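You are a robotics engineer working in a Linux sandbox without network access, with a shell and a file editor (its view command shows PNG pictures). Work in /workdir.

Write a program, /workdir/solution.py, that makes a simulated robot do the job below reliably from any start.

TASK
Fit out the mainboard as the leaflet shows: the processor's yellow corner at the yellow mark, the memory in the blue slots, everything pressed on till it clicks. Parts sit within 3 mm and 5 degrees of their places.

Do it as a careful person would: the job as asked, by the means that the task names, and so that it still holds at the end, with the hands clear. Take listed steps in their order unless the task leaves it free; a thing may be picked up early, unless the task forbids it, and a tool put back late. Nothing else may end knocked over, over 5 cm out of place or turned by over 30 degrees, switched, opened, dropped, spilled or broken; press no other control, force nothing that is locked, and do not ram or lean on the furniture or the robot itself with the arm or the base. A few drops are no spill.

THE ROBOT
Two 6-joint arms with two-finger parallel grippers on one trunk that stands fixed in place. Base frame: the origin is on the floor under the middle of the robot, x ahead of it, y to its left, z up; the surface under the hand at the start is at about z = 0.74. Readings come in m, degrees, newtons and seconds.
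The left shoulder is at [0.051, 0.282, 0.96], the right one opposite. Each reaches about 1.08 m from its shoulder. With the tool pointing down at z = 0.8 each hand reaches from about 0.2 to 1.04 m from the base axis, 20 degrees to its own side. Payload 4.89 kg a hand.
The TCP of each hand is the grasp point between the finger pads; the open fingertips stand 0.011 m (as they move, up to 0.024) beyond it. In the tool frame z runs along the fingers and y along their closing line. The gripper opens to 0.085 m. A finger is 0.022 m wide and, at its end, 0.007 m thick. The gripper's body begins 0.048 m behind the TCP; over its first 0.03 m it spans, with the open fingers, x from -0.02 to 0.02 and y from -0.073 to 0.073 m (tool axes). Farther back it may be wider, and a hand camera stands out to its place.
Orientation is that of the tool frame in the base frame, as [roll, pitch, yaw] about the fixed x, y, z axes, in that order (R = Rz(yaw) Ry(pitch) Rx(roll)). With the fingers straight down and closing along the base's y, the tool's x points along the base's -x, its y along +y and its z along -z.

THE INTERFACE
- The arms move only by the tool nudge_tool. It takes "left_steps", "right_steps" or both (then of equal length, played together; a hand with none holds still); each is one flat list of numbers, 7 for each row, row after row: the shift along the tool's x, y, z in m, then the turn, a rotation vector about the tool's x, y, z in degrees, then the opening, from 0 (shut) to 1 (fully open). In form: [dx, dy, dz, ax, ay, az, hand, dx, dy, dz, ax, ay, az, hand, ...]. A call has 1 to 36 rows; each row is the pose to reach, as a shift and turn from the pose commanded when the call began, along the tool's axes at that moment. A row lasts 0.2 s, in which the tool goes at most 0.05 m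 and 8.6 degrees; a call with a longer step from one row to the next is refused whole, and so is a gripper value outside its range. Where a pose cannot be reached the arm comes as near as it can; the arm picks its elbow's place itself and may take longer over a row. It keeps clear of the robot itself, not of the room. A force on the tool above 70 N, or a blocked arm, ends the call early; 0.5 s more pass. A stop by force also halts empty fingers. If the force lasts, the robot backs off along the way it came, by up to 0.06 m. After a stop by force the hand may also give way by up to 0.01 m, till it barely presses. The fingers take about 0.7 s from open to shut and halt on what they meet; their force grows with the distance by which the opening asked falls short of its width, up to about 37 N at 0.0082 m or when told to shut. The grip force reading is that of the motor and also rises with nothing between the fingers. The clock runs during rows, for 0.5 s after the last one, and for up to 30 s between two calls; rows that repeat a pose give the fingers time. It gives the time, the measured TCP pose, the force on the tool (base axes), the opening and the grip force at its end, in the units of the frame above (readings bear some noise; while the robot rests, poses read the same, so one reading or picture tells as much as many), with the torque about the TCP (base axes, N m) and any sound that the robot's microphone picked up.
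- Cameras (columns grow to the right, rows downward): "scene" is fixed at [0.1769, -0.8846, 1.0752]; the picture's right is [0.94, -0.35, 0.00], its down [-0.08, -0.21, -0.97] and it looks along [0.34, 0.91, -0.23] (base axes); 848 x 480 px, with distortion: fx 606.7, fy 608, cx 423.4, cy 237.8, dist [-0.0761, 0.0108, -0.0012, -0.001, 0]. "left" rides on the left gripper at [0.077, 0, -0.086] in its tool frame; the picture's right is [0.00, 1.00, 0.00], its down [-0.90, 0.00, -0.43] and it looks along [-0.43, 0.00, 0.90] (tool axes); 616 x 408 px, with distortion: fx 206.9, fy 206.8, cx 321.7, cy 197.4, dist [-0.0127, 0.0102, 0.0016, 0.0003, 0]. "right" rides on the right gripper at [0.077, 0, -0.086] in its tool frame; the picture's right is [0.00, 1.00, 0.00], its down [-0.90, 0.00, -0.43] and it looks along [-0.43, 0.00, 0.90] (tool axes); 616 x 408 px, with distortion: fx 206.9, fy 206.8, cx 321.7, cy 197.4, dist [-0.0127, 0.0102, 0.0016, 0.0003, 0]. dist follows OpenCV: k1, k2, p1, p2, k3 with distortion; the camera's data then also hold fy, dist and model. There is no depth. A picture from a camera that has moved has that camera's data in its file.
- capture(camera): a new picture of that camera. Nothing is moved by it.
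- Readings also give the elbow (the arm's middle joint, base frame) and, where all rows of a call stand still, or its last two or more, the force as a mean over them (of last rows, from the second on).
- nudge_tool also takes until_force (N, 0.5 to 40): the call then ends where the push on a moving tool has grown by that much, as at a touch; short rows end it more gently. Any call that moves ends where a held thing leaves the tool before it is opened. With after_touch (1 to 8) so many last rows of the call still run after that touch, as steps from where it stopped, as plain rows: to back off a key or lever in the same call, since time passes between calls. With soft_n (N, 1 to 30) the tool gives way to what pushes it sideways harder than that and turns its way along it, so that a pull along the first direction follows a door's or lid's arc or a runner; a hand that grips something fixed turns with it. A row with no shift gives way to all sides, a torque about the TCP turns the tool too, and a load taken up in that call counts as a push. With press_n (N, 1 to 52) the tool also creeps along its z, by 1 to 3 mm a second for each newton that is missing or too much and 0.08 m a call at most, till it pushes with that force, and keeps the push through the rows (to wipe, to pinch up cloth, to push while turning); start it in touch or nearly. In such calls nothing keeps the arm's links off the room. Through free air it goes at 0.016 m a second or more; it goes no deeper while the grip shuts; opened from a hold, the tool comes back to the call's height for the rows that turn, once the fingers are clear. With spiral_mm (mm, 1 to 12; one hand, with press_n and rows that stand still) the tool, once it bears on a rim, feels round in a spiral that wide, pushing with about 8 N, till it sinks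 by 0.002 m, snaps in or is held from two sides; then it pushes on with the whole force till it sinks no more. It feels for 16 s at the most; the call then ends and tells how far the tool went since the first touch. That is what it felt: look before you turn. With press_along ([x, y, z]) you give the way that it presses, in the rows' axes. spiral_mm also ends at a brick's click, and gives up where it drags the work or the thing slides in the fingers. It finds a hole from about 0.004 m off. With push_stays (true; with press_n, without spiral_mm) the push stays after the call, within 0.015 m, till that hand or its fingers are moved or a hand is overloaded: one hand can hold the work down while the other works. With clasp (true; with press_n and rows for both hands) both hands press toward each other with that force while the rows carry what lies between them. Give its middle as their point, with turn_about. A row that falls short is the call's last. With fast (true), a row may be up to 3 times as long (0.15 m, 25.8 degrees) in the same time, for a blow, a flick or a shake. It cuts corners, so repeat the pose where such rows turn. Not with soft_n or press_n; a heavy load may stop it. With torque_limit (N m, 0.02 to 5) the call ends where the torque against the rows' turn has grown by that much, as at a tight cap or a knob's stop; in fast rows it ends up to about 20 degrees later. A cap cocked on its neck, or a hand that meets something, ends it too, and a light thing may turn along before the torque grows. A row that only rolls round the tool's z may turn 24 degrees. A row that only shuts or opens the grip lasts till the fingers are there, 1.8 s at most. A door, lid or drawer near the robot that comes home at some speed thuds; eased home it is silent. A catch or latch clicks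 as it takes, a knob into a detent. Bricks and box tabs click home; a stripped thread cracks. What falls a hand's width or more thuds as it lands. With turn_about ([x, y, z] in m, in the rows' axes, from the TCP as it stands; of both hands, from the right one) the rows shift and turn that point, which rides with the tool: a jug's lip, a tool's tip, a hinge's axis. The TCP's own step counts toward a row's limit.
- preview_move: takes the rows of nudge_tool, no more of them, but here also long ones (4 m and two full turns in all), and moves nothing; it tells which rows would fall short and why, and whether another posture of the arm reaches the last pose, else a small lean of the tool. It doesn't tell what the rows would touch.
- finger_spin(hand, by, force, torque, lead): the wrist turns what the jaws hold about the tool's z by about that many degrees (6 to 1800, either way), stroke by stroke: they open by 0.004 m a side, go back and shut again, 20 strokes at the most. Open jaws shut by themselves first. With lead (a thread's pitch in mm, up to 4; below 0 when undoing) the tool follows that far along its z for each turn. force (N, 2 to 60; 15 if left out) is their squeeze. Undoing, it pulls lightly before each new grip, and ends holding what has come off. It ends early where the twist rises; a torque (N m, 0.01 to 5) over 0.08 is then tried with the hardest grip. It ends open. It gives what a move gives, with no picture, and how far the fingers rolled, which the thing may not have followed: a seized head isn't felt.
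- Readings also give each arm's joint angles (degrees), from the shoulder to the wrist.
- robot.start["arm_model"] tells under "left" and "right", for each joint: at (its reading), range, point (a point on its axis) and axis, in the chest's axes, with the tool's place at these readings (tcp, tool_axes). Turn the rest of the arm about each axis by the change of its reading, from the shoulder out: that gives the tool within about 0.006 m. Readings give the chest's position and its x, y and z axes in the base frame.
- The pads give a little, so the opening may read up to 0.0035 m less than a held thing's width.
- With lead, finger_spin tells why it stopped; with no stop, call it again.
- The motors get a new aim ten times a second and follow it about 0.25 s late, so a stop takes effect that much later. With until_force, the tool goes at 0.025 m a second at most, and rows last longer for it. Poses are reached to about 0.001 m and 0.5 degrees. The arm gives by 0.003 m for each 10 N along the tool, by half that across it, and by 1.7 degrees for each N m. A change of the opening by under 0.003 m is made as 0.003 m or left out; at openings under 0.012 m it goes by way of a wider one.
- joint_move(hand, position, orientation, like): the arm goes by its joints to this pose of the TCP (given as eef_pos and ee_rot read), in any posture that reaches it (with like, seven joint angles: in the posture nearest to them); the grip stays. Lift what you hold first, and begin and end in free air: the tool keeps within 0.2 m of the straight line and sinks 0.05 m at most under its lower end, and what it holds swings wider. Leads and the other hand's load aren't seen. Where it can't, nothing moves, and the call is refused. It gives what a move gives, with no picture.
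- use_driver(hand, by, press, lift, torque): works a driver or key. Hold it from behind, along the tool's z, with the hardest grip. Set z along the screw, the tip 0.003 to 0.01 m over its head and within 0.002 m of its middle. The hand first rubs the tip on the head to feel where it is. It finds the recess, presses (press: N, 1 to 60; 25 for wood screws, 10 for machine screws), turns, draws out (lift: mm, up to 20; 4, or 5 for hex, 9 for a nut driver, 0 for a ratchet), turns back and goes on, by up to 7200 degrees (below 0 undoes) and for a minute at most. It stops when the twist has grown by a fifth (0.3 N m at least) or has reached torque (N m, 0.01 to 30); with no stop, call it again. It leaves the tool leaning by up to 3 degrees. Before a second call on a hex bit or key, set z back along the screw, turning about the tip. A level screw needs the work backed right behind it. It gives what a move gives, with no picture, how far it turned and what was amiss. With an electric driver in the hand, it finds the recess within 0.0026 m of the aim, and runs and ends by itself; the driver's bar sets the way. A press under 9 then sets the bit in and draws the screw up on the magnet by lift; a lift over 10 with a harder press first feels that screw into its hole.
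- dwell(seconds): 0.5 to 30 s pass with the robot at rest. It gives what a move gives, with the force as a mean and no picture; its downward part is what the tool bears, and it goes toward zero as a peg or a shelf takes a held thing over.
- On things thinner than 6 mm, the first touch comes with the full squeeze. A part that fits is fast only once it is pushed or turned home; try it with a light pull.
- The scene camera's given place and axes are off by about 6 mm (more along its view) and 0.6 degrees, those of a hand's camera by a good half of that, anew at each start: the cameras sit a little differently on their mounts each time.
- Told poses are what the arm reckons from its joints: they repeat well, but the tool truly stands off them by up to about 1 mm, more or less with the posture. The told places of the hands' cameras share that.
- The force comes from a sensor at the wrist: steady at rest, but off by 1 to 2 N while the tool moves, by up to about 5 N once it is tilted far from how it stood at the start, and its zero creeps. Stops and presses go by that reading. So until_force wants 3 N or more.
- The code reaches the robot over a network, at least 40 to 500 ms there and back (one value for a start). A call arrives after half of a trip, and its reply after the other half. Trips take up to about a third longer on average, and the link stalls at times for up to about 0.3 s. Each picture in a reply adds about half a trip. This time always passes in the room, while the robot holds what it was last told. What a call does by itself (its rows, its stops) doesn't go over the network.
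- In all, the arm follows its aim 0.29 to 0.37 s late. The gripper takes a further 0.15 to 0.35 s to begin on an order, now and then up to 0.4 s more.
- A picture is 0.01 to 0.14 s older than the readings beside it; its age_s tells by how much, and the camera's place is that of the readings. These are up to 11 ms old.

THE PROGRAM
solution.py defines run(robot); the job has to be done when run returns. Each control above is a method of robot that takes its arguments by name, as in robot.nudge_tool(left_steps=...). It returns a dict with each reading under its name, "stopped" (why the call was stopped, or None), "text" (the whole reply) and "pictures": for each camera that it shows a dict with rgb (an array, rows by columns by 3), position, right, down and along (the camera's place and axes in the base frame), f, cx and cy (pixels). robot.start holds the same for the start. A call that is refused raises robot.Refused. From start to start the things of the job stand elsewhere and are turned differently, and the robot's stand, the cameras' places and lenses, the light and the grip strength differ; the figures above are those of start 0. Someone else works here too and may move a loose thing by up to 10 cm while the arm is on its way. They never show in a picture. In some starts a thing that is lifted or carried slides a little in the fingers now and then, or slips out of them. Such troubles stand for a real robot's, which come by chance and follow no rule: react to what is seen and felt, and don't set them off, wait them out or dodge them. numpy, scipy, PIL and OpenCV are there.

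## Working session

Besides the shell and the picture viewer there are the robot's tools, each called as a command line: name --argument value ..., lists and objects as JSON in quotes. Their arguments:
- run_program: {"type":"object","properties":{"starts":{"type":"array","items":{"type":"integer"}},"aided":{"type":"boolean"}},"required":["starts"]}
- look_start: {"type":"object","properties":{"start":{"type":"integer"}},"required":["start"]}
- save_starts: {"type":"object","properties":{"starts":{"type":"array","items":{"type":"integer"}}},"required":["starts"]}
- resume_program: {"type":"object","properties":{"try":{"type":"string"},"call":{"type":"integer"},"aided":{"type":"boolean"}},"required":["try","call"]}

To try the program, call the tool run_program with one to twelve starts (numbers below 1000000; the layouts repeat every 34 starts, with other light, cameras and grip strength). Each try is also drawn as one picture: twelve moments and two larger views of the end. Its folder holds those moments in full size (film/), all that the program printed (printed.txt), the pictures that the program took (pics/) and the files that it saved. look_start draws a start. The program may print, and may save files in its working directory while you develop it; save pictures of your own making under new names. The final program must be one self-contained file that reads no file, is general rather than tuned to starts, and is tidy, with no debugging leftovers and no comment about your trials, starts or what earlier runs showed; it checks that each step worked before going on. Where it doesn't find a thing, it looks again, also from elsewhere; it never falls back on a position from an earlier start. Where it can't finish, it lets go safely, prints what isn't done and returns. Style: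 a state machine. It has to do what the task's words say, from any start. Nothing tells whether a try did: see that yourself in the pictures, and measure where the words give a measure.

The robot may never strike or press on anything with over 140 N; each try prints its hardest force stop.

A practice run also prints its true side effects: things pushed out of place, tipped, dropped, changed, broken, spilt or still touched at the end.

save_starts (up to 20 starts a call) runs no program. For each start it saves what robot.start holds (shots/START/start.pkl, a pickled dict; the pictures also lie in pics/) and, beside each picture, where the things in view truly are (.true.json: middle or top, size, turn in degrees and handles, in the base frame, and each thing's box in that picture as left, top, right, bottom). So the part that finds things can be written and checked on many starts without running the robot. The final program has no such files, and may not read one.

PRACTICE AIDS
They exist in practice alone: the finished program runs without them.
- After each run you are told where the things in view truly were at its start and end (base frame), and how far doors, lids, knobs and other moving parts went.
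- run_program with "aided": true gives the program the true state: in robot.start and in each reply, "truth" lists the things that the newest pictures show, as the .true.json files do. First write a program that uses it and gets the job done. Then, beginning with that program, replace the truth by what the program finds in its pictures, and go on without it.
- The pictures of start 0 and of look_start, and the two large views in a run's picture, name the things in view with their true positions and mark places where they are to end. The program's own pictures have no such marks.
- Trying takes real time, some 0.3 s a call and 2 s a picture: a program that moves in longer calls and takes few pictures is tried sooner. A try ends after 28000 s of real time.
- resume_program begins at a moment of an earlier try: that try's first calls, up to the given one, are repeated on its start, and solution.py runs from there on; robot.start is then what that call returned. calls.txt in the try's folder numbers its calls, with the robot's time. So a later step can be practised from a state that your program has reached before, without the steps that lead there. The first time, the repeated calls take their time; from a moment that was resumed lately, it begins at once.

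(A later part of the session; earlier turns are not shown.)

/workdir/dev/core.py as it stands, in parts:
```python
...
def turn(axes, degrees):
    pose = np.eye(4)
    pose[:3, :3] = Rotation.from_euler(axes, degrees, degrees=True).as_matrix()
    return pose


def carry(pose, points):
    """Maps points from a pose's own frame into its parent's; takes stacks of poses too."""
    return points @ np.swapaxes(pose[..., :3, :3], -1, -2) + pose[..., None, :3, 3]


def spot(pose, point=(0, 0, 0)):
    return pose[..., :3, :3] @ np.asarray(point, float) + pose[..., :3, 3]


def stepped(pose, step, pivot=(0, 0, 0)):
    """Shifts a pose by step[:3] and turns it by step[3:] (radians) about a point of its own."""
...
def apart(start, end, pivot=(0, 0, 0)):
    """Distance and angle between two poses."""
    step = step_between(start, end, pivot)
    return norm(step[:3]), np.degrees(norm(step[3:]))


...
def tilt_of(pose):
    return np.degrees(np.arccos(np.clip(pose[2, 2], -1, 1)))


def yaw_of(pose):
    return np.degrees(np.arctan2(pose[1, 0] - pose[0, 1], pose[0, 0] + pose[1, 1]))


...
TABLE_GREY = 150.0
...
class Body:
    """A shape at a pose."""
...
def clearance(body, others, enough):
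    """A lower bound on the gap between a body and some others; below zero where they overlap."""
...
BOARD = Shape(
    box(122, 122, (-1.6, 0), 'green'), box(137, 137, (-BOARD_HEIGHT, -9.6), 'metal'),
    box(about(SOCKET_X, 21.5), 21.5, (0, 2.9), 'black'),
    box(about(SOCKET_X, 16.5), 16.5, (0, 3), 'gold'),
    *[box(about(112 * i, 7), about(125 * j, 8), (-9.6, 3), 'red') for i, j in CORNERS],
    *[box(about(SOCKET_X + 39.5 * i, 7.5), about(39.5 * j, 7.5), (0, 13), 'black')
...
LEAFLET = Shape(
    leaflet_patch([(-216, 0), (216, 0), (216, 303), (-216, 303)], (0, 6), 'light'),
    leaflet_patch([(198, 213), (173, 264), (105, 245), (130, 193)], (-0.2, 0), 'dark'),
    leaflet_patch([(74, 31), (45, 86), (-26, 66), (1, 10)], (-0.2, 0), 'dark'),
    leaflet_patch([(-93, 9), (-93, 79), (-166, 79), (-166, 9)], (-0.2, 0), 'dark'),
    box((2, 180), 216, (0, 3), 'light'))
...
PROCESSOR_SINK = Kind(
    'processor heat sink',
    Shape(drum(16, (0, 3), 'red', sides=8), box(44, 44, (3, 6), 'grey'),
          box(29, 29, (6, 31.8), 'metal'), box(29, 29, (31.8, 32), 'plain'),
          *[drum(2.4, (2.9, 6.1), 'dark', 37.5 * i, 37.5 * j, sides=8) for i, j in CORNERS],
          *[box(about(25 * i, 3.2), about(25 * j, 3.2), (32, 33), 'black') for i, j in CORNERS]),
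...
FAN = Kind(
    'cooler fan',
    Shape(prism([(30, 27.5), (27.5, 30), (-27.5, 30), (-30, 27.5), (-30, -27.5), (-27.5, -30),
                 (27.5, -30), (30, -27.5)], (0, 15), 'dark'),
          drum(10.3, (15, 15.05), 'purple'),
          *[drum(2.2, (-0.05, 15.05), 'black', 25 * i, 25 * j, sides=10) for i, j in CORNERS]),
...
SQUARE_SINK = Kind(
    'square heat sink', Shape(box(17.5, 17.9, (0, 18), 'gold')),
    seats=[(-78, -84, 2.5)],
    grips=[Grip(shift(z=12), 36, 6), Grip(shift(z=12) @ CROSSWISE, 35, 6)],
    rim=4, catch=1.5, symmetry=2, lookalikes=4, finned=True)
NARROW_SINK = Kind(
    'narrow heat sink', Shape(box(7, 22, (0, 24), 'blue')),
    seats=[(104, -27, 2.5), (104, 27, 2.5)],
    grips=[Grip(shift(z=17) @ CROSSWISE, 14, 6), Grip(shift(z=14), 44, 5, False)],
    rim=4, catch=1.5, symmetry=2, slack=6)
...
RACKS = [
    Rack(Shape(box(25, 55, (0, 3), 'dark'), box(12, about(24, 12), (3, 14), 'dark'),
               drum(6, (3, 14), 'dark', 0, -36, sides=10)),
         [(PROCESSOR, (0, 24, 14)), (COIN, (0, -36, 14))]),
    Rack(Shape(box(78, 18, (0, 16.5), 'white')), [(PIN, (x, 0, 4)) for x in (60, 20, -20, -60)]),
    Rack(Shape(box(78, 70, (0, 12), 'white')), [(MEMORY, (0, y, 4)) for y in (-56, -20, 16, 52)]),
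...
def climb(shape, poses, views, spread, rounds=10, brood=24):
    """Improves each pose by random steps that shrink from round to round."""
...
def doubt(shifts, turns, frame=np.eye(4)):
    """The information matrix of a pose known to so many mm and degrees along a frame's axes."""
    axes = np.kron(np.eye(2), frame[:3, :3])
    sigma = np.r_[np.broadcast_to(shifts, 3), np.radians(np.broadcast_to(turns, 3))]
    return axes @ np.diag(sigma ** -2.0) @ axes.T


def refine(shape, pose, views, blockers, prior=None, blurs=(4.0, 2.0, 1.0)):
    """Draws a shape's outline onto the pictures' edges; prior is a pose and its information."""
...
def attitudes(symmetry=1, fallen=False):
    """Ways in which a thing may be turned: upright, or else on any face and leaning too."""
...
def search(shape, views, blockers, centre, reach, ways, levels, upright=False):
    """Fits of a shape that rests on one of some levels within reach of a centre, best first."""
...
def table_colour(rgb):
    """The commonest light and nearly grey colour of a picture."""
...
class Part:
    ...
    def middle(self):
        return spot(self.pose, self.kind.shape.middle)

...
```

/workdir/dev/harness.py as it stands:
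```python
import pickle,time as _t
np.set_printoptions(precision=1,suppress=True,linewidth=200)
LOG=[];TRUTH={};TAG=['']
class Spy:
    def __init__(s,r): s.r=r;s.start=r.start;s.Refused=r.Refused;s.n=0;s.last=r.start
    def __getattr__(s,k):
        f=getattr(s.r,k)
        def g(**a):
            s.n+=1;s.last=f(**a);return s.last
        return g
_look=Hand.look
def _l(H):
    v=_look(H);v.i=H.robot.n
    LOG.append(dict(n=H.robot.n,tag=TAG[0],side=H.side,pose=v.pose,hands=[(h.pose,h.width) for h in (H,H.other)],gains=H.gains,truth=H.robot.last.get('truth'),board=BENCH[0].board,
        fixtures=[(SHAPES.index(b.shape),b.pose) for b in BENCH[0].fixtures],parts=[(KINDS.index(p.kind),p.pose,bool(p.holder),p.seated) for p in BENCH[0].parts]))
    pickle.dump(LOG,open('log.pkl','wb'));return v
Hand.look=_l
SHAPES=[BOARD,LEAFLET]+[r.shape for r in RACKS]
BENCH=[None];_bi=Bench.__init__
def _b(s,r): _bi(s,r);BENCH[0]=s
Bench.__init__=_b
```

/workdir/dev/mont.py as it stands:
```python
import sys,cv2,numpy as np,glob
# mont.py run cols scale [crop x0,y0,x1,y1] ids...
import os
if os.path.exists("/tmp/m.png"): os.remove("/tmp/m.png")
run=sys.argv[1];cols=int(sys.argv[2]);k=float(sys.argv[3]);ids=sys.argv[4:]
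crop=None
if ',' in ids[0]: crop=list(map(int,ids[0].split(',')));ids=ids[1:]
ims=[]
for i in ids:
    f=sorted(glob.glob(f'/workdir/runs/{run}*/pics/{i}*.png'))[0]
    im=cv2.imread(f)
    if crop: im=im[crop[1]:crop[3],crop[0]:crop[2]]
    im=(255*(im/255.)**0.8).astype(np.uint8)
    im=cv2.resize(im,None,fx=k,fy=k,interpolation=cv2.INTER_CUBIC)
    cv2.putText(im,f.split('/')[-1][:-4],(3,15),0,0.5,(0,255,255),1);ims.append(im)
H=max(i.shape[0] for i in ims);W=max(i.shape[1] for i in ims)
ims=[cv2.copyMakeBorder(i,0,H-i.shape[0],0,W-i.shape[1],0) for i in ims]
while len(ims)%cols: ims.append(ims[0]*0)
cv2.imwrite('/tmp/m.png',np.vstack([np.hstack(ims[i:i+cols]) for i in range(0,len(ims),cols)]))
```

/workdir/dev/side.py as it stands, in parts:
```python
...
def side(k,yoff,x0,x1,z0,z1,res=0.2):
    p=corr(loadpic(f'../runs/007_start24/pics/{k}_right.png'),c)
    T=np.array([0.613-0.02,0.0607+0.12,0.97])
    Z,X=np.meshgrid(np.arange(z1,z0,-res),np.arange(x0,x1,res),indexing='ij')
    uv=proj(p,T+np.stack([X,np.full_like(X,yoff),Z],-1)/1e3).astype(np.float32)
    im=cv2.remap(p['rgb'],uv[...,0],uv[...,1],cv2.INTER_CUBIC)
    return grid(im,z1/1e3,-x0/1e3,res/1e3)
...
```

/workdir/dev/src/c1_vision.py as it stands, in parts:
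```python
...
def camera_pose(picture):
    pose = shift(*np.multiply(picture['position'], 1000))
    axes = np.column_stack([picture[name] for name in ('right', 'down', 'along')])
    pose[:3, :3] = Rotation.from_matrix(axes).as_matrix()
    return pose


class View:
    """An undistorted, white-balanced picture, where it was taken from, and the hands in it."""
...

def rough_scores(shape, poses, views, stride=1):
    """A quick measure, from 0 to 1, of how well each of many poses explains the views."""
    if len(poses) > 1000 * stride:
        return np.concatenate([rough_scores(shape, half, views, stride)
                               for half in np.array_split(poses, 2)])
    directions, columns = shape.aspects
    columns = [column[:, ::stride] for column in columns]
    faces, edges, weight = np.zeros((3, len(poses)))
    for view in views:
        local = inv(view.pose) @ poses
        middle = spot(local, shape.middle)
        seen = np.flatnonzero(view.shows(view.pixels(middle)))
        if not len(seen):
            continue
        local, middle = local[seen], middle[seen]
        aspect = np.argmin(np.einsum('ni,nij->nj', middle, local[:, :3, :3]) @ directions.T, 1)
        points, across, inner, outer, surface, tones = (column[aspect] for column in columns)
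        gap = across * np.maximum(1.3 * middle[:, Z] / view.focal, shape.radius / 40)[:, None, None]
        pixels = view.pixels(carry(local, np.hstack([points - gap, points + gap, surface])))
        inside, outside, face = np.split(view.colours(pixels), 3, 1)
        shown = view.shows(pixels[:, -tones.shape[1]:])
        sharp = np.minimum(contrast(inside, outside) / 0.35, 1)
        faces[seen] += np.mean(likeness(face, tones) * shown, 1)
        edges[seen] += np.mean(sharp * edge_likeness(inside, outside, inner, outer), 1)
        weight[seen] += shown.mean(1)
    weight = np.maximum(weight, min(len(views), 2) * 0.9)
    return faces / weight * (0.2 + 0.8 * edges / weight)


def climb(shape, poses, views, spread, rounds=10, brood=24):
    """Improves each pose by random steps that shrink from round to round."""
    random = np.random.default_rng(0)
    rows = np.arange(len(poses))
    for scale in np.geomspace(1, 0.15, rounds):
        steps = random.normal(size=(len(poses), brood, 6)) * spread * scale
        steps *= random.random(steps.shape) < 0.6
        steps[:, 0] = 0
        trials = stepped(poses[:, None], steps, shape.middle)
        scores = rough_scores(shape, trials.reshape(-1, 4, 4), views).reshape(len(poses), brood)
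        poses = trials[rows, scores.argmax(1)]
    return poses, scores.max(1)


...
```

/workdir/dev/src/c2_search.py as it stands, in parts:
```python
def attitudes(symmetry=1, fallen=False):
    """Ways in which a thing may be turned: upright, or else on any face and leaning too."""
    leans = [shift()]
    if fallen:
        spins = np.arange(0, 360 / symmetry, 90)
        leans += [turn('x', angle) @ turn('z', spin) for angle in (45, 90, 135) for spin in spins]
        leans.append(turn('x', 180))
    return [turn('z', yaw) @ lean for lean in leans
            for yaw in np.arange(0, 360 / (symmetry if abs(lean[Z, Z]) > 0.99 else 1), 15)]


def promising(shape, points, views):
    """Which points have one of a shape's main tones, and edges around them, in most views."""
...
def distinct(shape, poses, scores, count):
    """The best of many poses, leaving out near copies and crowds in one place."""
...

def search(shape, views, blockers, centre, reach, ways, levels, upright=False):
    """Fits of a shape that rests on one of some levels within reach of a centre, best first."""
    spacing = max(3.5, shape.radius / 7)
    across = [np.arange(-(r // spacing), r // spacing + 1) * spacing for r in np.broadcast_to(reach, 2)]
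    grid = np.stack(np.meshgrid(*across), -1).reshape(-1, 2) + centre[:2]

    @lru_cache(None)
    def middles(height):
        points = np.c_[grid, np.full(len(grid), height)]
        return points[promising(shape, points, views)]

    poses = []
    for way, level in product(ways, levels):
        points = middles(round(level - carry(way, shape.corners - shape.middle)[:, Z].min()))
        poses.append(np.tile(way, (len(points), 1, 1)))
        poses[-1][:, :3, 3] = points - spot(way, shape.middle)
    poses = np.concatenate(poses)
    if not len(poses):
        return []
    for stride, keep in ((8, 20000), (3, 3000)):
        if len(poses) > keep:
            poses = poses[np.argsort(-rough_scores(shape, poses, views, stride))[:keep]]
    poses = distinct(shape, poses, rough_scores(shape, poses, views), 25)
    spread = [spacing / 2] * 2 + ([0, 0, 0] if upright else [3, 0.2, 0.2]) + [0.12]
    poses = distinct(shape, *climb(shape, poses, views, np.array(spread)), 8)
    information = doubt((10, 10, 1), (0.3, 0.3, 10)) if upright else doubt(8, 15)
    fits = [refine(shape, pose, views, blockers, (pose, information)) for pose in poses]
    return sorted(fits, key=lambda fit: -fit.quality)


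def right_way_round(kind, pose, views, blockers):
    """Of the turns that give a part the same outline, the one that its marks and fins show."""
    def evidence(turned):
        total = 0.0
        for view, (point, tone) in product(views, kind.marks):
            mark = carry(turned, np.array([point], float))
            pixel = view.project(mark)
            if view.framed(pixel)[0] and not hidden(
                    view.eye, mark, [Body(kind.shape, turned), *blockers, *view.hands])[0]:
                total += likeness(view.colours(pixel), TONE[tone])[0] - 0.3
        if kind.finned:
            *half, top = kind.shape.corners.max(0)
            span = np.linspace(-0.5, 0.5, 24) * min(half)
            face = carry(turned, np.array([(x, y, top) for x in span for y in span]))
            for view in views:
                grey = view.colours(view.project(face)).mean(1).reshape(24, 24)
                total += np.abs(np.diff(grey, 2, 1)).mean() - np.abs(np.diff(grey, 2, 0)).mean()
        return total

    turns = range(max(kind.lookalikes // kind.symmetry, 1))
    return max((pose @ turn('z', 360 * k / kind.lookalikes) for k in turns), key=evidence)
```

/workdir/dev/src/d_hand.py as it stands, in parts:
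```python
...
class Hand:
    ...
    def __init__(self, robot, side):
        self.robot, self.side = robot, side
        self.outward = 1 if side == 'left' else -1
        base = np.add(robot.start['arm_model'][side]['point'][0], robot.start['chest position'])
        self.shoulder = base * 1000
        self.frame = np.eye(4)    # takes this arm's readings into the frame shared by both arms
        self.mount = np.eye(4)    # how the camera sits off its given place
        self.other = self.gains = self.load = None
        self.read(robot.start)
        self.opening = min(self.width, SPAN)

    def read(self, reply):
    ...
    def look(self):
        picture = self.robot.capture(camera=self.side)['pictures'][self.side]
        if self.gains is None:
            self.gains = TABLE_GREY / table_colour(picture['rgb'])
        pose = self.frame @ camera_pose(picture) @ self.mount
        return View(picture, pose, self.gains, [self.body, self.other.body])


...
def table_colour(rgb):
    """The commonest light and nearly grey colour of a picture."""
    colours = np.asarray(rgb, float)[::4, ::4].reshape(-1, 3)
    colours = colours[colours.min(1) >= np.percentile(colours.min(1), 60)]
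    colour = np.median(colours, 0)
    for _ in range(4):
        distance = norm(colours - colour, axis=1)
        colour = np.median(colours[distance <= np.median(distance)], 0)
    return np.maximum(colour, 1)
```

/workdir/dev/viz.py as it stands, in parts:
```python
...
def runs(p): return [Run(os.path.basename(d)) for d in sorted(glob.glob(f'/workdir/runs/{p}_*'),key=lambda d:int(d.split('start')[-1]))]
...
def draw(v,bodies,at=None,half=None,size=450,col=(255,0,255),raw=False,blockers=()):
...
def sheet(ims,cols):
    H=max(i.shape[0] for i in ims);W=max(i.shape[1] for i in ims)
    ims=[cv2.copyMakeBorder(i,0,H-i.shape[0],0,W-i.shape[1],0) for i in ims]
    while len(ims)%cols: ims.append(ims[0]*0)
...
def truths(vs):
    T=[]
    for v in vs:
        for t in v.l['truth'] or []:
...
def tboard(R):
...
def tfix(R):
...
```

```bash
cd /workdir/dev; cat > ev1.py <<'EOF'
import sys
def one(d):
    R=Run(d);out=[];b=tboard(R);t=time.time()
    f=search(BOARD,R.tag('first'),[],np.array([600,0,0.]),(300,350),attitudes(),[740],True)
    def nxt(f,sh): return max([x.quality for x in f if apart(x.pose,f[0].pose,sh.middle)[0]>sh.radius*.5]+[0])
    out.append('%2s B %.2f/%.2f e%.0f'%(R.name,f[0].quality,nxt(f,BOARD),max(apart(f[0].pose,b))))
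    vs=R.tag('survey')
    if vs:
        fx=tfix(R);T=truths(vs)
        for r,F in zip(RACKS,fx[1:]):
            f=search(r.stocked,vs,fx[:1],spot(b),(350,480),attitudes(),[740],True)
            out.append('R %.2f/%.2f e%.0f'%(f[0].quality,nxt(f,r.stocked),max(apart(f[0].pose,F.pose))))
        for k in (PROCESSOR_SINK,FAN,SQUARE_SINK,NARROW_SINK):
            f=search(k.shape,vs,fx,spot(b),(350,480),attitudes(max(k.symmetry,k.lookalikes)),[740],True)
            P=[p for kk,p,_ in T if kk is k]
            out.append('%s %.2f/%.2f e%.0f'%(k.name[:2],f[0].quality,nxt(f,k.shape),min([abs(err(k,x.pose,p)).max() for p in P for x in f[:(4 if k is NARROW_SINK else 1)]]+[99])))
    return ' | '.join(out)+' %.0fs'%(time.time()-t)
from multiprocessing import Pool
with Pool(2) as p:
    for l in p.imap(one,[os.path.basename(R.d) for R in runs('010')]): print(l,flush=True)
EOF
./py < ev1.py
```

```text
 0 B 0.18/0.01 e5 | R 0.19/0.18 e443 | R 0.39/0.30 e40 | R 0.25/0.06 e1 | R 0.30/0.08 e1 | pr 0.58/0.15 e1 | co 0.61/0.18 e1 | sq 0.40/0.08 e99 | na 0.49/0.37 e1 26s
 1 B 0.23/0.03 e3 | R 0.36/0.16 e2 | R 0.51/0.25 e180 | R 0.34/0.05 e1 | R 0.36/0.08 e1 | pr 0.46/0.16 e1 | co 0.56/0.24 e1 | sq 0.47/0.09 e99 | na 0.67/0.48 e1 26s
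 4 B 0.17/0.01 e8 | R 0.40/0.20 e2 | R 0.39/0.38 e40 | R 0.29/0.13 e1 | R 0.30/0.06 e1 | pr 0.54/0.19 e2 | co 0.59/0.24 e2 | sq 0.47/0.08 e99 | na 0.52/0.46 e1 28s
11 B 0.04/0.01 e18 1s
13 B 0.32/0.01 e8 | R 0.40/0.14 e2 | R 0.54/0.30 e180 | R 0.29/0.13 e2 | R 0.34/0.11 e1 | pr 0.58/0.13 e1 | co 0.66/0.25 e1 | sq 0.45/0.08 e99 | na 0.64/0.39 e1 29s
14 B 0.29/0.01 e5 | R 0.37/0.13 e1 | R 0.48/0.25 e1 | R 0.31/0.14 e1 | R 0.32/0.07 e1 | pr 0.55/0.16 e1 | co 0.59/0.15 e2 | sq 0.49/0.09 e99 | na 0.41/0.38 e0 27s
17 B 0.04/0.02 e167 1s
18 B 0.21/0.04 e3 | R 0.21/0.09 e8 | R 0.31/0.18 e2 | R 0.31/0.14 e2 | R 0.34/0.09 e1 | pr 0.37/0.07 e1 | co 0.38/0.14 e2 | sq 0.40/0.08 e99 | na 0.61/0.46 e1 27s
19 B 0.16/0.01 e10 | R 0.37/0.22 e2 | R 0.50/0.17 e180 | R 0.30/0.12 e1 | R 0.10/0.08 e512 | pr 0.49/0.13 e1 | co 0.56/0.22 e1 | sq 0.43/0.08 e99 | na 0.54/0.42 e1 27s
20 B 0.26/0.02 e5 | R 0.45/0.11 e2 | R 0.34/0.10 e39 | R 0.32/0.13 e1 | R 0.34/0.07 e1 | pr 0.56/0.09 e1 | co 0.60/0.23 e1 | sq 0.50/0.07 e99 | na 0.47/0.45 e1 26s
27 B 0.18/0.02 e7 | R 0.42/0.10 e2 | R 0.42/0.21 e180 | R 0.36/0.08 e1 | R 0.38/0.09 e1 | pr 0.46/0.11 e0 | co 0.43/0.14 e1 | sq 0.59/0.09 e99 | na 0.70/0.37 e99 26s
32 B 0.25/0.05 e3 | R 0.47/0.21 e1 | R 0.43/0.12 e40 | R 0.29/0.14 e2 | R 0.34/0.08 e1 | pr 0.62/0.23 e2 | co 0.68/0.24 e2 | sq 0.51/0.08 e99 | na 0.51/0.36 e1 27s
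```

```bash
cd /workdir/dev; ./py <<'EOF'
ims=[]
for n in (0,18,14):
    R=Run(f'010_start{n}');fx=tfix(R);r=RACKS[0]
    vs=R.tag('survey');f=refine(r.stocked,fx[1].pose,vs,[]);g=refine(r.shape,fx[1].pose,vs,[]);print(n,f.quality,g.quality,apart(g.pose,fx[1].pose))
    for v in [R.tag('survey','right')[-1]]+R.tag('coin cell')[:3]+R.tag('processor')[:1]: ims.append(draw(v,[Body(r.shape,g.pose)],spot(g.pose),70,380))
R=Run('010_start13');fx=tfix(R)
for j,t in ((3,'security module'),(2,'memory stick')):
    vs=R.tag(t);f=refine(RACKS[j].stocked,fx[j+1].pose,vs,[])
    ims+=[draw(v,[Body(RACKS[j].stocked,f.pose)],spot(f.pose,(0,0,20)),100,380) for v in vs]
sheet(ims[:20],5)
EOF
```

```text
0 0.299931096201557 0.522012456991927 (np.float64(1.3060308814960255), np.float64(0.7185744160350409))
18 0.2325501330133914 0.38608494053563086 (np.float64(1.0350904832539474), np.float64(1.2179892793441363))
14 0.3659909575075927 0.583939088379911 (np.float64(1.6152631883551678), np.float64(0.9365838488740608))
```

View /tmp/m.png

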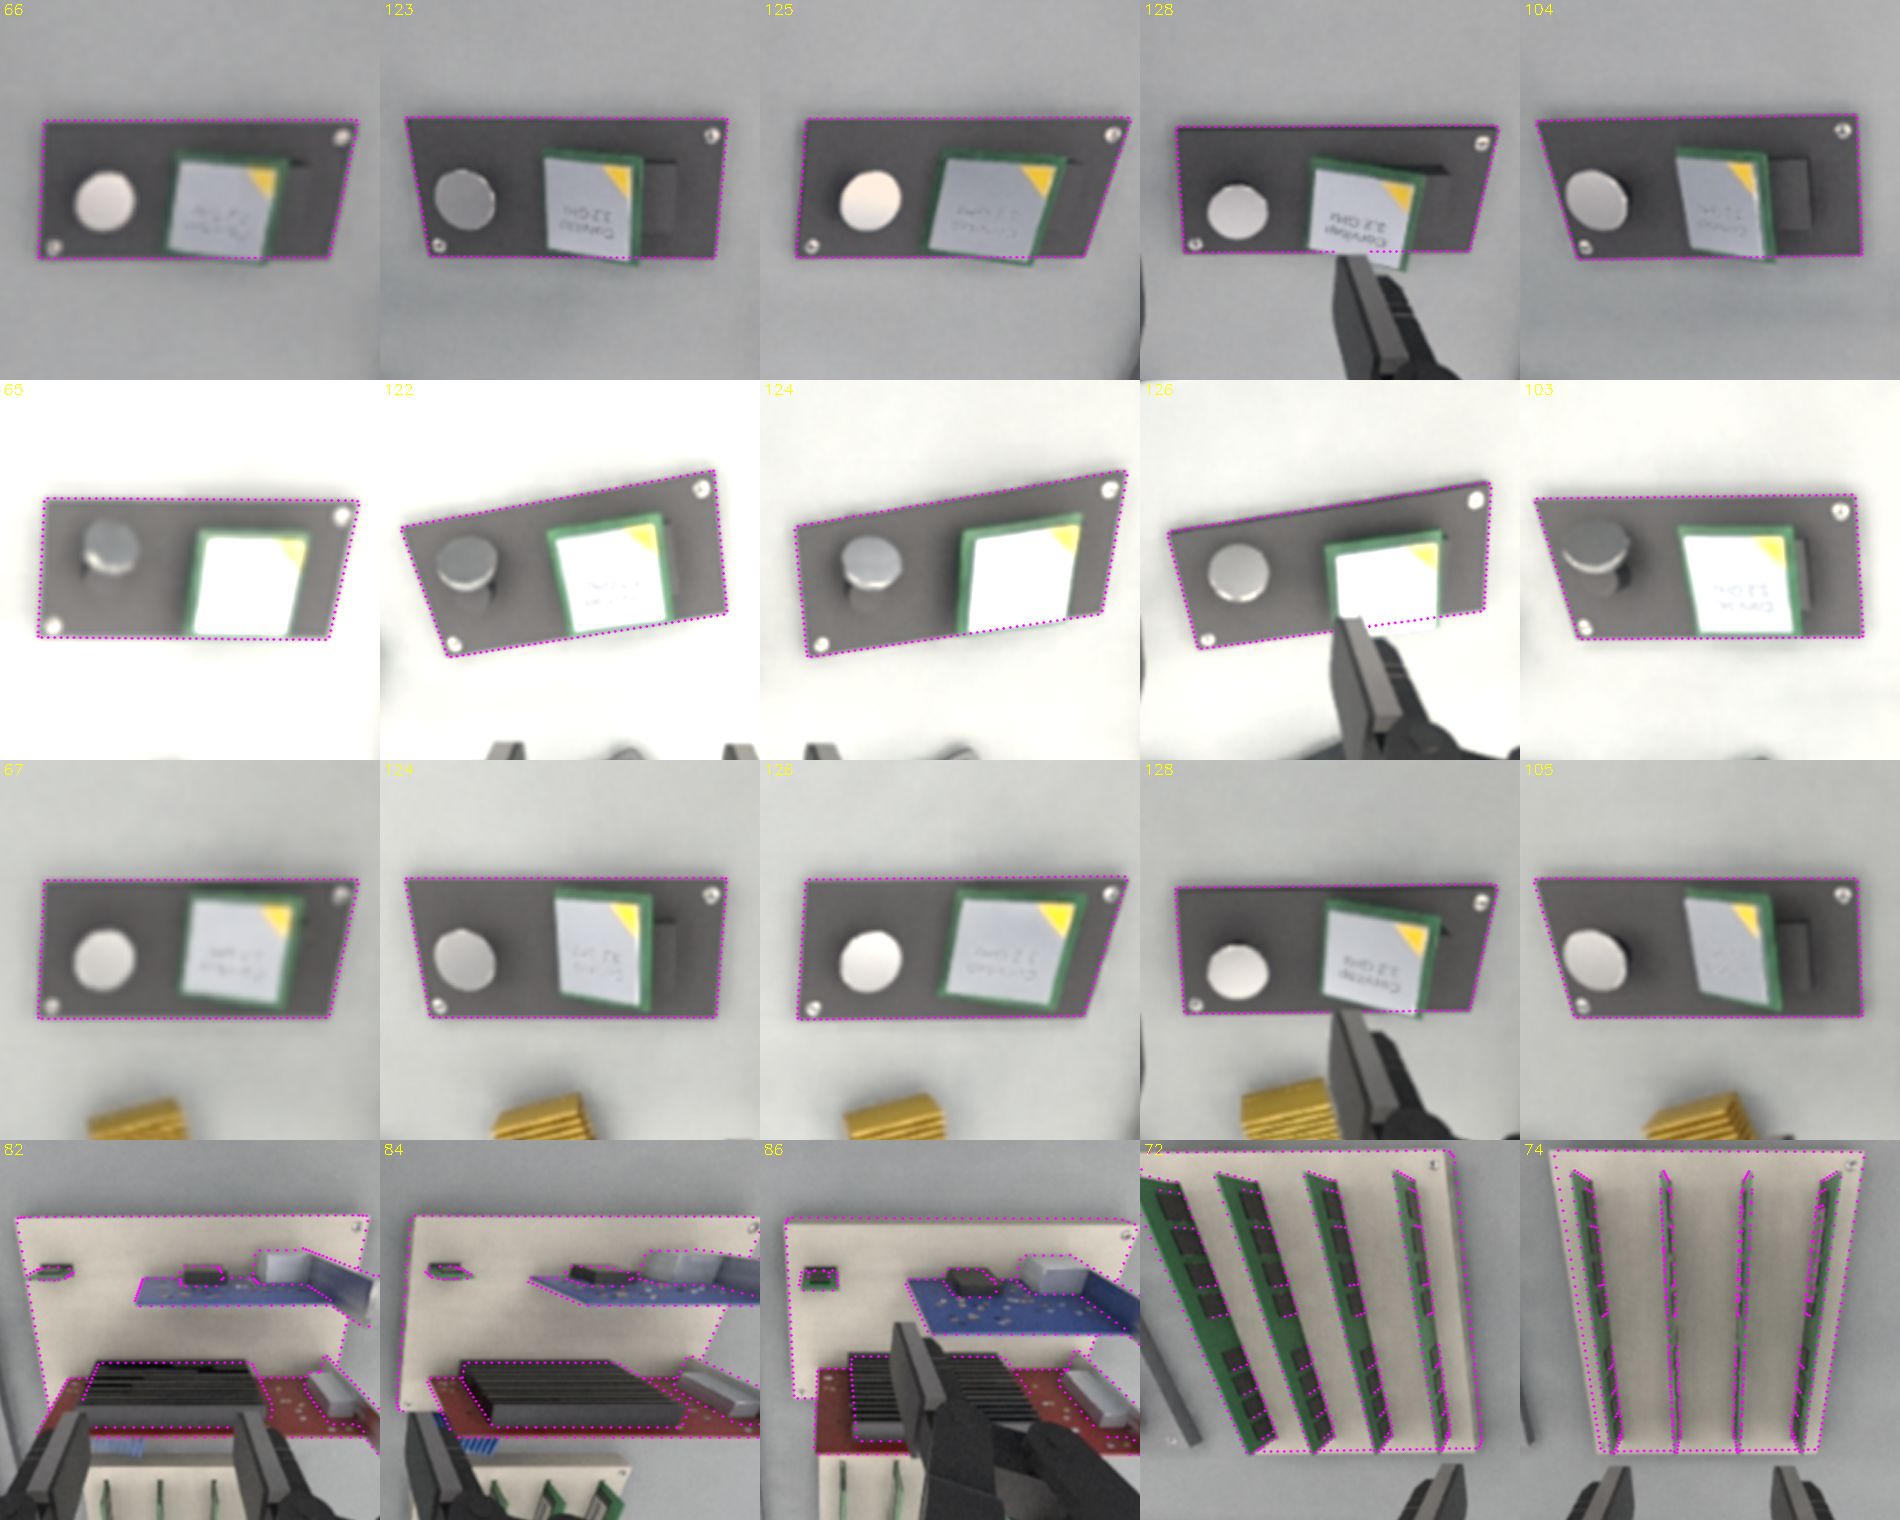

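```bash
cd /workdir/dev; ./py <<'EOF'
for R in runs('010')+runs('009'):
  for side in('left','right'):
    ids=[i for i in R.ids if R.e[i][1]['side']==side]
    if len(ids)>10 and (side=='right' or R.name in('18','3')): print(R.name,side[0],' '.join('%d'%table_colour(pic(R.e[i][0])['rgb']).mean() for i in ids))
EOF
python3 mont.py 010_start18 4 0.75 004 045 049 065 058 061 122 126; ls ../runs/010_start18/pics | grep right.png | head -14 | tr '\n' ' '
```

```text
0 r 162 161 156 143 145 146 151 147 160 159 159 171 155 150 169 154 170 159 166 153 165 162 158 163 163 161 166 158
1 r 140 169 189 173 190 174 151 173 175 169 178 182 175 175 176 179 164 178 151 183 181 182 160 200 182 163 176 174 185 182 177
4 r 170 157 158 160 171 148 163 175 165 168 151 171 155 161 155 158 153 160 170 164 167 168 171 168 163 155 159 163
13 r 180 173 188 187 189 170 176 186 189 165 178 182 186 177 179 171 173 187 175 167 175 175 173 171 181 173 165 155
14 r 130 122 143 177 156 161 137 153 171 165 165 161 125 142 155 158 155 152 150 163 172 148 156 153 153 171 147 143
18 l 154 148 145 156 158 148 102 147 166 145 155 166 152 136 158 145 149 153 154 161 160 158
18 r 102 147 170 170 175 163 169 179 165 166 166 161 189 173 155 160 163 165 167 186 168 168 165 163 164 162 156 154
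19 r 163 148 158 155 159 143 161 170 172 154 176 168 148 166 161 156 166 164 162 148 161 154 159 166 171 153 169 149
20 r 180 150 174 189 194 174 188 183 185 162 157 177 192 180 186 187 194 179 182 185 181 170 183 165 174 162 157 175
27 r 92 152 159 159 164 145 156 159 165 147 150 158 154 149 147 153 172 147 147 161 162 167 156 151 155 148 163 141
32 r 195 171 178 181 209 177 174 189 202 194 191 187 202 210 188 188 184 190 199 195 191 198 184 190 207 191 168 184 206 183 184
3 l 136 142 142 136 96 142 132 94 105 107 93 108 106 98 101 110 110 112 99 101 109 99 111 112 111 104 129 141 132 142 136 144 140 152
3 r 189 189 194 188 191 174 186 185 202 191 192 192 194 179 196 191 192 163 180 191 175 189 174 190 193 161 199 196 165 185 194
000_right.png 004_right.png 039_right.png 041_right.png 044_right.png 046_right.png 049_right.png 051_right.png 054_right.png 056_right.png 058_right.png 061_right.png 063_right.png 065_right.png Traceback (most recent call last):
  File "/workdir/dev/mont.py", line 10, in <module>
    f=sorted(glob.glob(f'/workdir/runs/{run}*/pics/{i}*.png'))[0]
      ~~~~~~~~~~~~~~~~~~~~~~~~~~~~~~~~~~~~~~~~~~~~~~~~~~~~~~~~^^^
IndexError: list index out of range
```

```bash
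cd /workdir/dev; python3 - <<'EOF'
p='src/d_hand.py';s=open(p).read()
s=s.replace("self.other = self.gains = self.load = None","self.other = self.load = None\n        self.table_colours = []")
s=s.replace('''        if self.gains is None:
            self.gains = TABLE_GREY / table_colour(picture['rgb'])
        pose = self.frame @ camera_pose(picture) @ self.mount
        return View(picture, pose, self.gains, [self.body, self.other.body])''','''        self.table_colours.append(table_colour(picture['rgb']))
        gains = TABLE_GREY / np.median(self.table_colours, 0)
        pose = self.frame @ camera_pose(picture) @ self.mount
        return View(picture, pose, gains, [self.body, self.other.body])''')
s=s.replace('''    """The commonest light and nearly grey colour of a picture."""
    colours = np.asarray(rgb, float)[::4, ::4].reshape(-1, 3)
    colours = colours[colours.min(1) >= np.percentile(colours.min(1), 60)]''','''    """The commonest light colour in the half of a picture that looks down at the table."""
    colours = np.asarray(rgb, float)[:len(rgb) // 2:4, ::4].reshape(-1, 3)
    colours = colours[colours.min(1) >= np.percentile(colours.min(1), 65)]''')
open(p,'w').write(s)
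s=open('harness.py').read().replace("gains=H.gains","gains=TABLE_GREY/np.median(H.table_colours,0)");open('harness.py','w').write(s)

p='src/c1_vision.py';s=open(p).read()
s=s.replace("def rough_scores(shape, poses, views, stride=1):","def rough_scores(shape, poses, views, play, stride=1):")
s=s.replace("rough_scores(shape, half, views, stride)","rough_scores(shape, half, views, play, stride)")
s=s.replace("np.maximum(1.3 * middle[:, Z] / view.focal, shape.radius / 40)","np.maximum(1.3 * middle[:, Z] / view.focal, play)")
s=s.replace("        scores = rough_scores(shape, trials.reshape(-1, 4, 4), views).reshape(len(poses), brood)\n","        scores = rough_scores(shape, trials.reshape(-1, 4, 4), views, spread[X] * scale)\n        scores = scores.reshape(len(poses), brood)\n")
open(p,'w').write(s)
p='src/c2_search.py';s=open(p).read()
s=s.replace("rough_scores(shape, poses, views, stride)","rough_scores(shape, poses, views, spacing / 2, stride)").replace("rough_scores(shape, poses, views), 25","rough_scores(shape, poses, views, spacing / 2), 25")
open(p,'w').write(s)
EOF
./py <<'EOF'
for R in runs('010')+runs('009'):
    out=[]
    for side in('left','right'):
        C=[]
        for i in R.ids:
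            f,l=R.e[i]
            if l['side']==side: C.append(table_colour(pic(f)['rgb']));l['gains']=150/np.median(C,0)
        C=np.mean(C,1);out+=[C[0],np.median(C),C.min(),C.max()]
    print(R.name,np.round(out));pickle.dump(R.log,open(R.d+'/log.pkl','wb'))
rng=np.random.default_rng(0)
for R in runs('010'):
    b=tboard(R);vs=R.tag('first');o=[]
    for k in range(5):
        f=search(BOARD,vs,[],np.array([600,0,0.])+rng.uniform(-14,14,3),(300,350),[turn('z',k*3)@a for a in attitudes()],[740],True)
        o.append('%.2f e%.0f'%(f[0].quality,max(apart(f[0].pose,b))))
    print(R.name,o)
EOF
```

```text
0 [136. 123. 101. 140. 167. 163. 146. 180.]
1 [134. 134. 121. 155. 174. 180. 165. 203.]
4 [146. 148. 133. 169. 173. 165. 149. 176.]
11 [154. 137. 126. 154. 191. 191. 191. 191.]
13 [170. 159. 129. 182. 181. 182. 156. 198.]
14 [162. 162. 113. 182. 163. 158. 139. 183.]
17 [139. 139. 124. 146. 161. 161. 161. 161.]
18 [151. 152.  92. 166. 160. 166. 147. 190.]
19 [162. 153.  96. 175. 164. 162. 133. 180.]
20 [146. 145.  80. 159. 180. 181. 160. 201.]
27 [136. 142. 112. 161. 149. 157. 143. 176.]
32 [157. 174. 147. 190. 198. 192. 173. 215.]
3 [141. 119.  84. 157. 185. 182. 155. 201.]
0 ['0.02 e26', '0.18 e5', '0.19 e5', '0.18 e5', '0.18 e5']
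1 ['0.24 e3', '0.24 e3', '0.24 e3', '0.24 e3', '0.24 e3']
4 ['0.17 e7', '0.17 e7', '0.17 e8', '0.17 e7', '0.17 e7']
11 ['0.25 e7', '0.25 e7', '0.25 e7', '0.25 e7', '0.25 e7']
13 ['0.32 e8', '0.32 e8', '0.32 e8', '0.32 e8', '0.32 e8']
14 ['0.29 e5', '0.29 e5', '0.29 e5', '0.29 e5', '0.29 e5']
17 ['0.29 e5', '0.29 e5', '0.29 e5', '0.29 e5', '0.29 e5']
18 ['0.23 e3', '0.23 e3', '0.23 e3', '0.23 e3', '0.23 e3']
19 ['0.16 e9', '0.16 e9', '0.16 e9', '0.03 e14', '0.08 e180']
20 ['0.27 e5', '0.26 e5', '0.27 e5', '0.26 e5', '0.27 e5']
27 ['0.19 e7', '0.19 e7', '0.19 e7', '0.19 e7', '0.20 e7']
32 ['0.25 e3', '0.25 e3', '0.25 e3', '0.25 e3', '0.25 e3']
```

```bash
cd /workdir/dev; python3 - <<'EOF'
p='src/c2_search.py';s=open(p).read()
a=s.index("def search(");b=s.index("def right_way_round")
s=s[:a]+'''def lattice(reach, spacing):
    """Level offsets in a square grid."""
    across = [np.arange(-(r // spacing), r // spacing + 1) * spacing for r in np.broadcast_to(reach, 2)]
    return np.stack(np.meshgrid(*across, [0.0]), -1).reshape(-1, 3)


def shifted(pose, offsets):
    poses = np.tile(pose, (len(offsets), 1, 1))
    poses[:, :3, 3] += offsets
    return poses


def best_fits(shape, poses, views, blockers, play, upright):
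    """Sifts poses that may be off by `play` down to a few fits that run into nothing else."""
    if not len(poses):
        return []
    for stride, keep in ((8, 20000), (3, 3000)):
        if len(poses) > keep:
            poses = poses[np.argsort(-rough_scores(shape, poses, views, play, stride))[:keep]]
    poses = distinct(shape, poses, rough_scores(shape, poses, views, play), 30)
    spread = [play, play] + ([0, 0, 0] if upright else [3, 0.2, 0.2]) + [0.12]
    poses = distinct(shape, *climb(shape, poses, views, np.array(spread)), 10)
    information = doubt((10, 10, 1), (0.3, 0.3, 10)) if upright else doubt(8, 15)
    fits = [refine(shape, pose, views, blockers, (pose, information)) for pose in poses]
    return [fit for fit in fits if clearance(Body(shape, fit.pose), blockers, 0) > -SINKS_IN]


def search(shape, views, blockers, centre, reach, ways, levels):
    """Fits of a shape that rests on one of some levels within reach of a centre, best first."""
    upright = all(tilt_of(way) < 1 for way in ways)
    spacing = max(3.5, shape.radius / 7)
    grid = lattice(reach, spacing) + [centre[X], centre[Y], 0]

    @lru_cache(None)
    def middles(height):
        points = grid + [0, 0, height]
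        return points[promising(shape, points, views)]

    poses = []
    for way, level in product(ways, levels):
        height = level - carry(way, shape.corners - shape.middle)[:, Z].min()
        poses.append(shifted(way, middles(round(height)) - spot(way, shape.middle)))
    fits = best_fits(shape, np.concatenate(poses), views, blockers, spacing / 2, upright)
    if fits:
        qualities = np.array([fit.quality for fit in fits])
        for pose in distinct(shape, np.array([fit.pose for fit in fits]), qualities, 2):
            turned = [stepped(pose, [0, 0, 0, 0, 0, k * np.pi / 2], shape.middle) for k in range(4)]
            nearby = lattice(0.6 * shape.radius, spacing / 3)
            poses = np.concatenate([shifted(start, nearby) for start in turned])
            fits += best_fits(shape, poses, views, blockers, spacing / 5, upright)
    return sorted(fits, key=lambda fit: -fit.quality)


'''+s[b:]
s=s.replace("def attitudes(","SINKS_IN = 12    # how deep a thing may seem to lie in another, whose slots aren't modelled\n\n\ndef attitudes(",1)
open(p,'w').write(s)
s=open('ev1.py').read().replace(",[740],True)",",[740])")
s=s.replace("    return ' | '","""        f=search(LEAFLET,R.tag('first')+vs,fx,spot(b),(400,400),attitudes(),[740])
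        out.append('L %.2f/%.2f %s %.0f'%(f[0].quality,nxt(f,LEAFLET),spot(inv(b)@f[0].pose).round(),yaw_of(f[0].pose)));pickle.dump(f[0].pose,open(R.d+'/leaf.pkl','wb'))
    return ' | '""")
open('ev1.py','w').write(s)
EOF
./py < ev1.py
```

```text
 0 B 0.19/0.02 e5 | R 0.31/0.18 e1 | R 0.56/0.30 e180 | R 0.27/0.10 e1 | R 0.30/0.09 e2 | pr 0.58/0.16 e1 | co 0.62/0.16 e1 | sq 0.41/0.09 e99 | na 0.50/0.37 e1 | L 0.26/0.09 [346.  70. -12.] -168 86s
 1 B 0.24/0.03 e3 | R 0.37/0.20 e2 | R 0.56/0.27 e180 | R 0.33/0.12 e1 | R 0.36/0.09 e1 | pr 0.47/0.12 e1 | co 0.60/0.25 e1 | sq 0.46/0.09 e99 | na 0.67/0.49 e1 | L 0.20/0.18 [ 302. -203.  -18.] -180 84s
 4 B 0.18/0.02 e8 | R 0.41/0.20 e2 | R 0.58/0.31 e180 | R 0.29/0.07 e1 | R 0.30/0.07 e1 | pr 0.54/0.22 e2 | co 0.60/0.24 e2 | sq 0.48/0.08 e99 | na 0.52/0.46 e1 | L 0.45/0.15 [189.  28. -14.] 4 79s
11 B 0.26/0.04 e7 4s
13 B 0.32/0.03 e8 | R 0.40/0.15 e2 | R 0.55/0.29 e1 | R 0.29/0.12 e2 | R 0.34/0.11 e1 | pr 0.58/0.15 e1 | co 0.66/0.25 e1 | sq 0.46/0.09 e99 | na 0.65/0.40 e1 | L 0.12/0.05 [ 309. -205.  -19.] 180 79s
14 B 0.30/0.02 e5 | R 0.37/0.16 e1 | R 0.53/0.28 e1 | R 0.30/0.07 e1 | R 0.32/0.07 e1 | pr 0.56/0.17 e1 | co 0.66/0.24 e1 | sq 0.48/0.09 e99 | na 0.42/0.38 e0 | L 0.13/0.12 [-225.  348.  -18.] -0 69s
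17 B 0.29/0.03 e5 4s
18 B 0.23/0.03 e4 | R 0.35/0.15 e1 | R 0.50/0.23 e180 | R 0.30/0.11 e2 | R 0.33/0.08 e1 | pr 0.51/0.14 e1 | co 0.57/0.17 e2 | sq 0.38/0.10 e99 | na 0.61/0.47 e1 | L 0.20/0.18 [ -8. 505. -18.] -90 67s
19 B 0.16/0.02 e10 | R 0.39/0.20 e2 | R 0.50/0.22 e180 | R 0.30/0.12 e1 | R 0.33/0.08 e1 | pr 0.50/0.12 e1 | co 0.57/0.20 e1 | sq 0.44/0.08 e99 | na 0.55/0.42 e99 | L 0.11/0.07 [ -9. 505. -16.] -90 79s
20 B 0.27/0.02 e5 | R 0.45/0.13 e2 | R 0.49/0.23 e180 | R 0.32/0.13 e1 | R 0.34/0.07 e1 | pr 0.56/0.12 e1 | co 0.60/0.23 e1 | sq 0.50/0.08 e99 | na 0.47/0.46 e1 | L 0.26/0.13 [386. 187. -16.] -179 79s
27 B 0.19/0.03 e7 | R 0.51/0.20 e2 | R 0.62/0.32 e180 | R 0.34/0.14 e1 | R 0.37/0.14 e1 | pr 0.64/0.15 e0 | co 0.67/0.24 e1 | sq 0.58/0.09 e99 | na 0.70/0.51 e99 | L 0.17/0.16 [-225.  254.  -19.] 0 112s
32 B 0.25/0.04 e3 | R 0.48/0.21 e1 | R 0.61/0.27 e180 | R 0.30/0.06 e2 | R 0.35/0.08 e1 | pr 0.62/0.22 e2 | co 0.69/0.24 e2 | sq 0.51/0.10 e99 | na 0.51/0.37 e1 | L 0.28/0.12 [ 372. -128.  -16.] -177 134s
```

```bash
cd /workdir/dev; ./py <<'EOF'
ims=[]
for n in (0,1,13,18,27,32):
    R=Run(f'010_start{n}');p=pic(R.d+'/pics/000_scene.png');v=View(p,camera_pose(p),1,[])
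    ims+=[draw(v,[],size=400)]+[draw(v,[],size=400) for v in R.tag('first')+[R.tag('survey','left')[2],R.tag('survey','right')[2]]]
sheet(ims,5)
EOF
```

```text
(no output)
```

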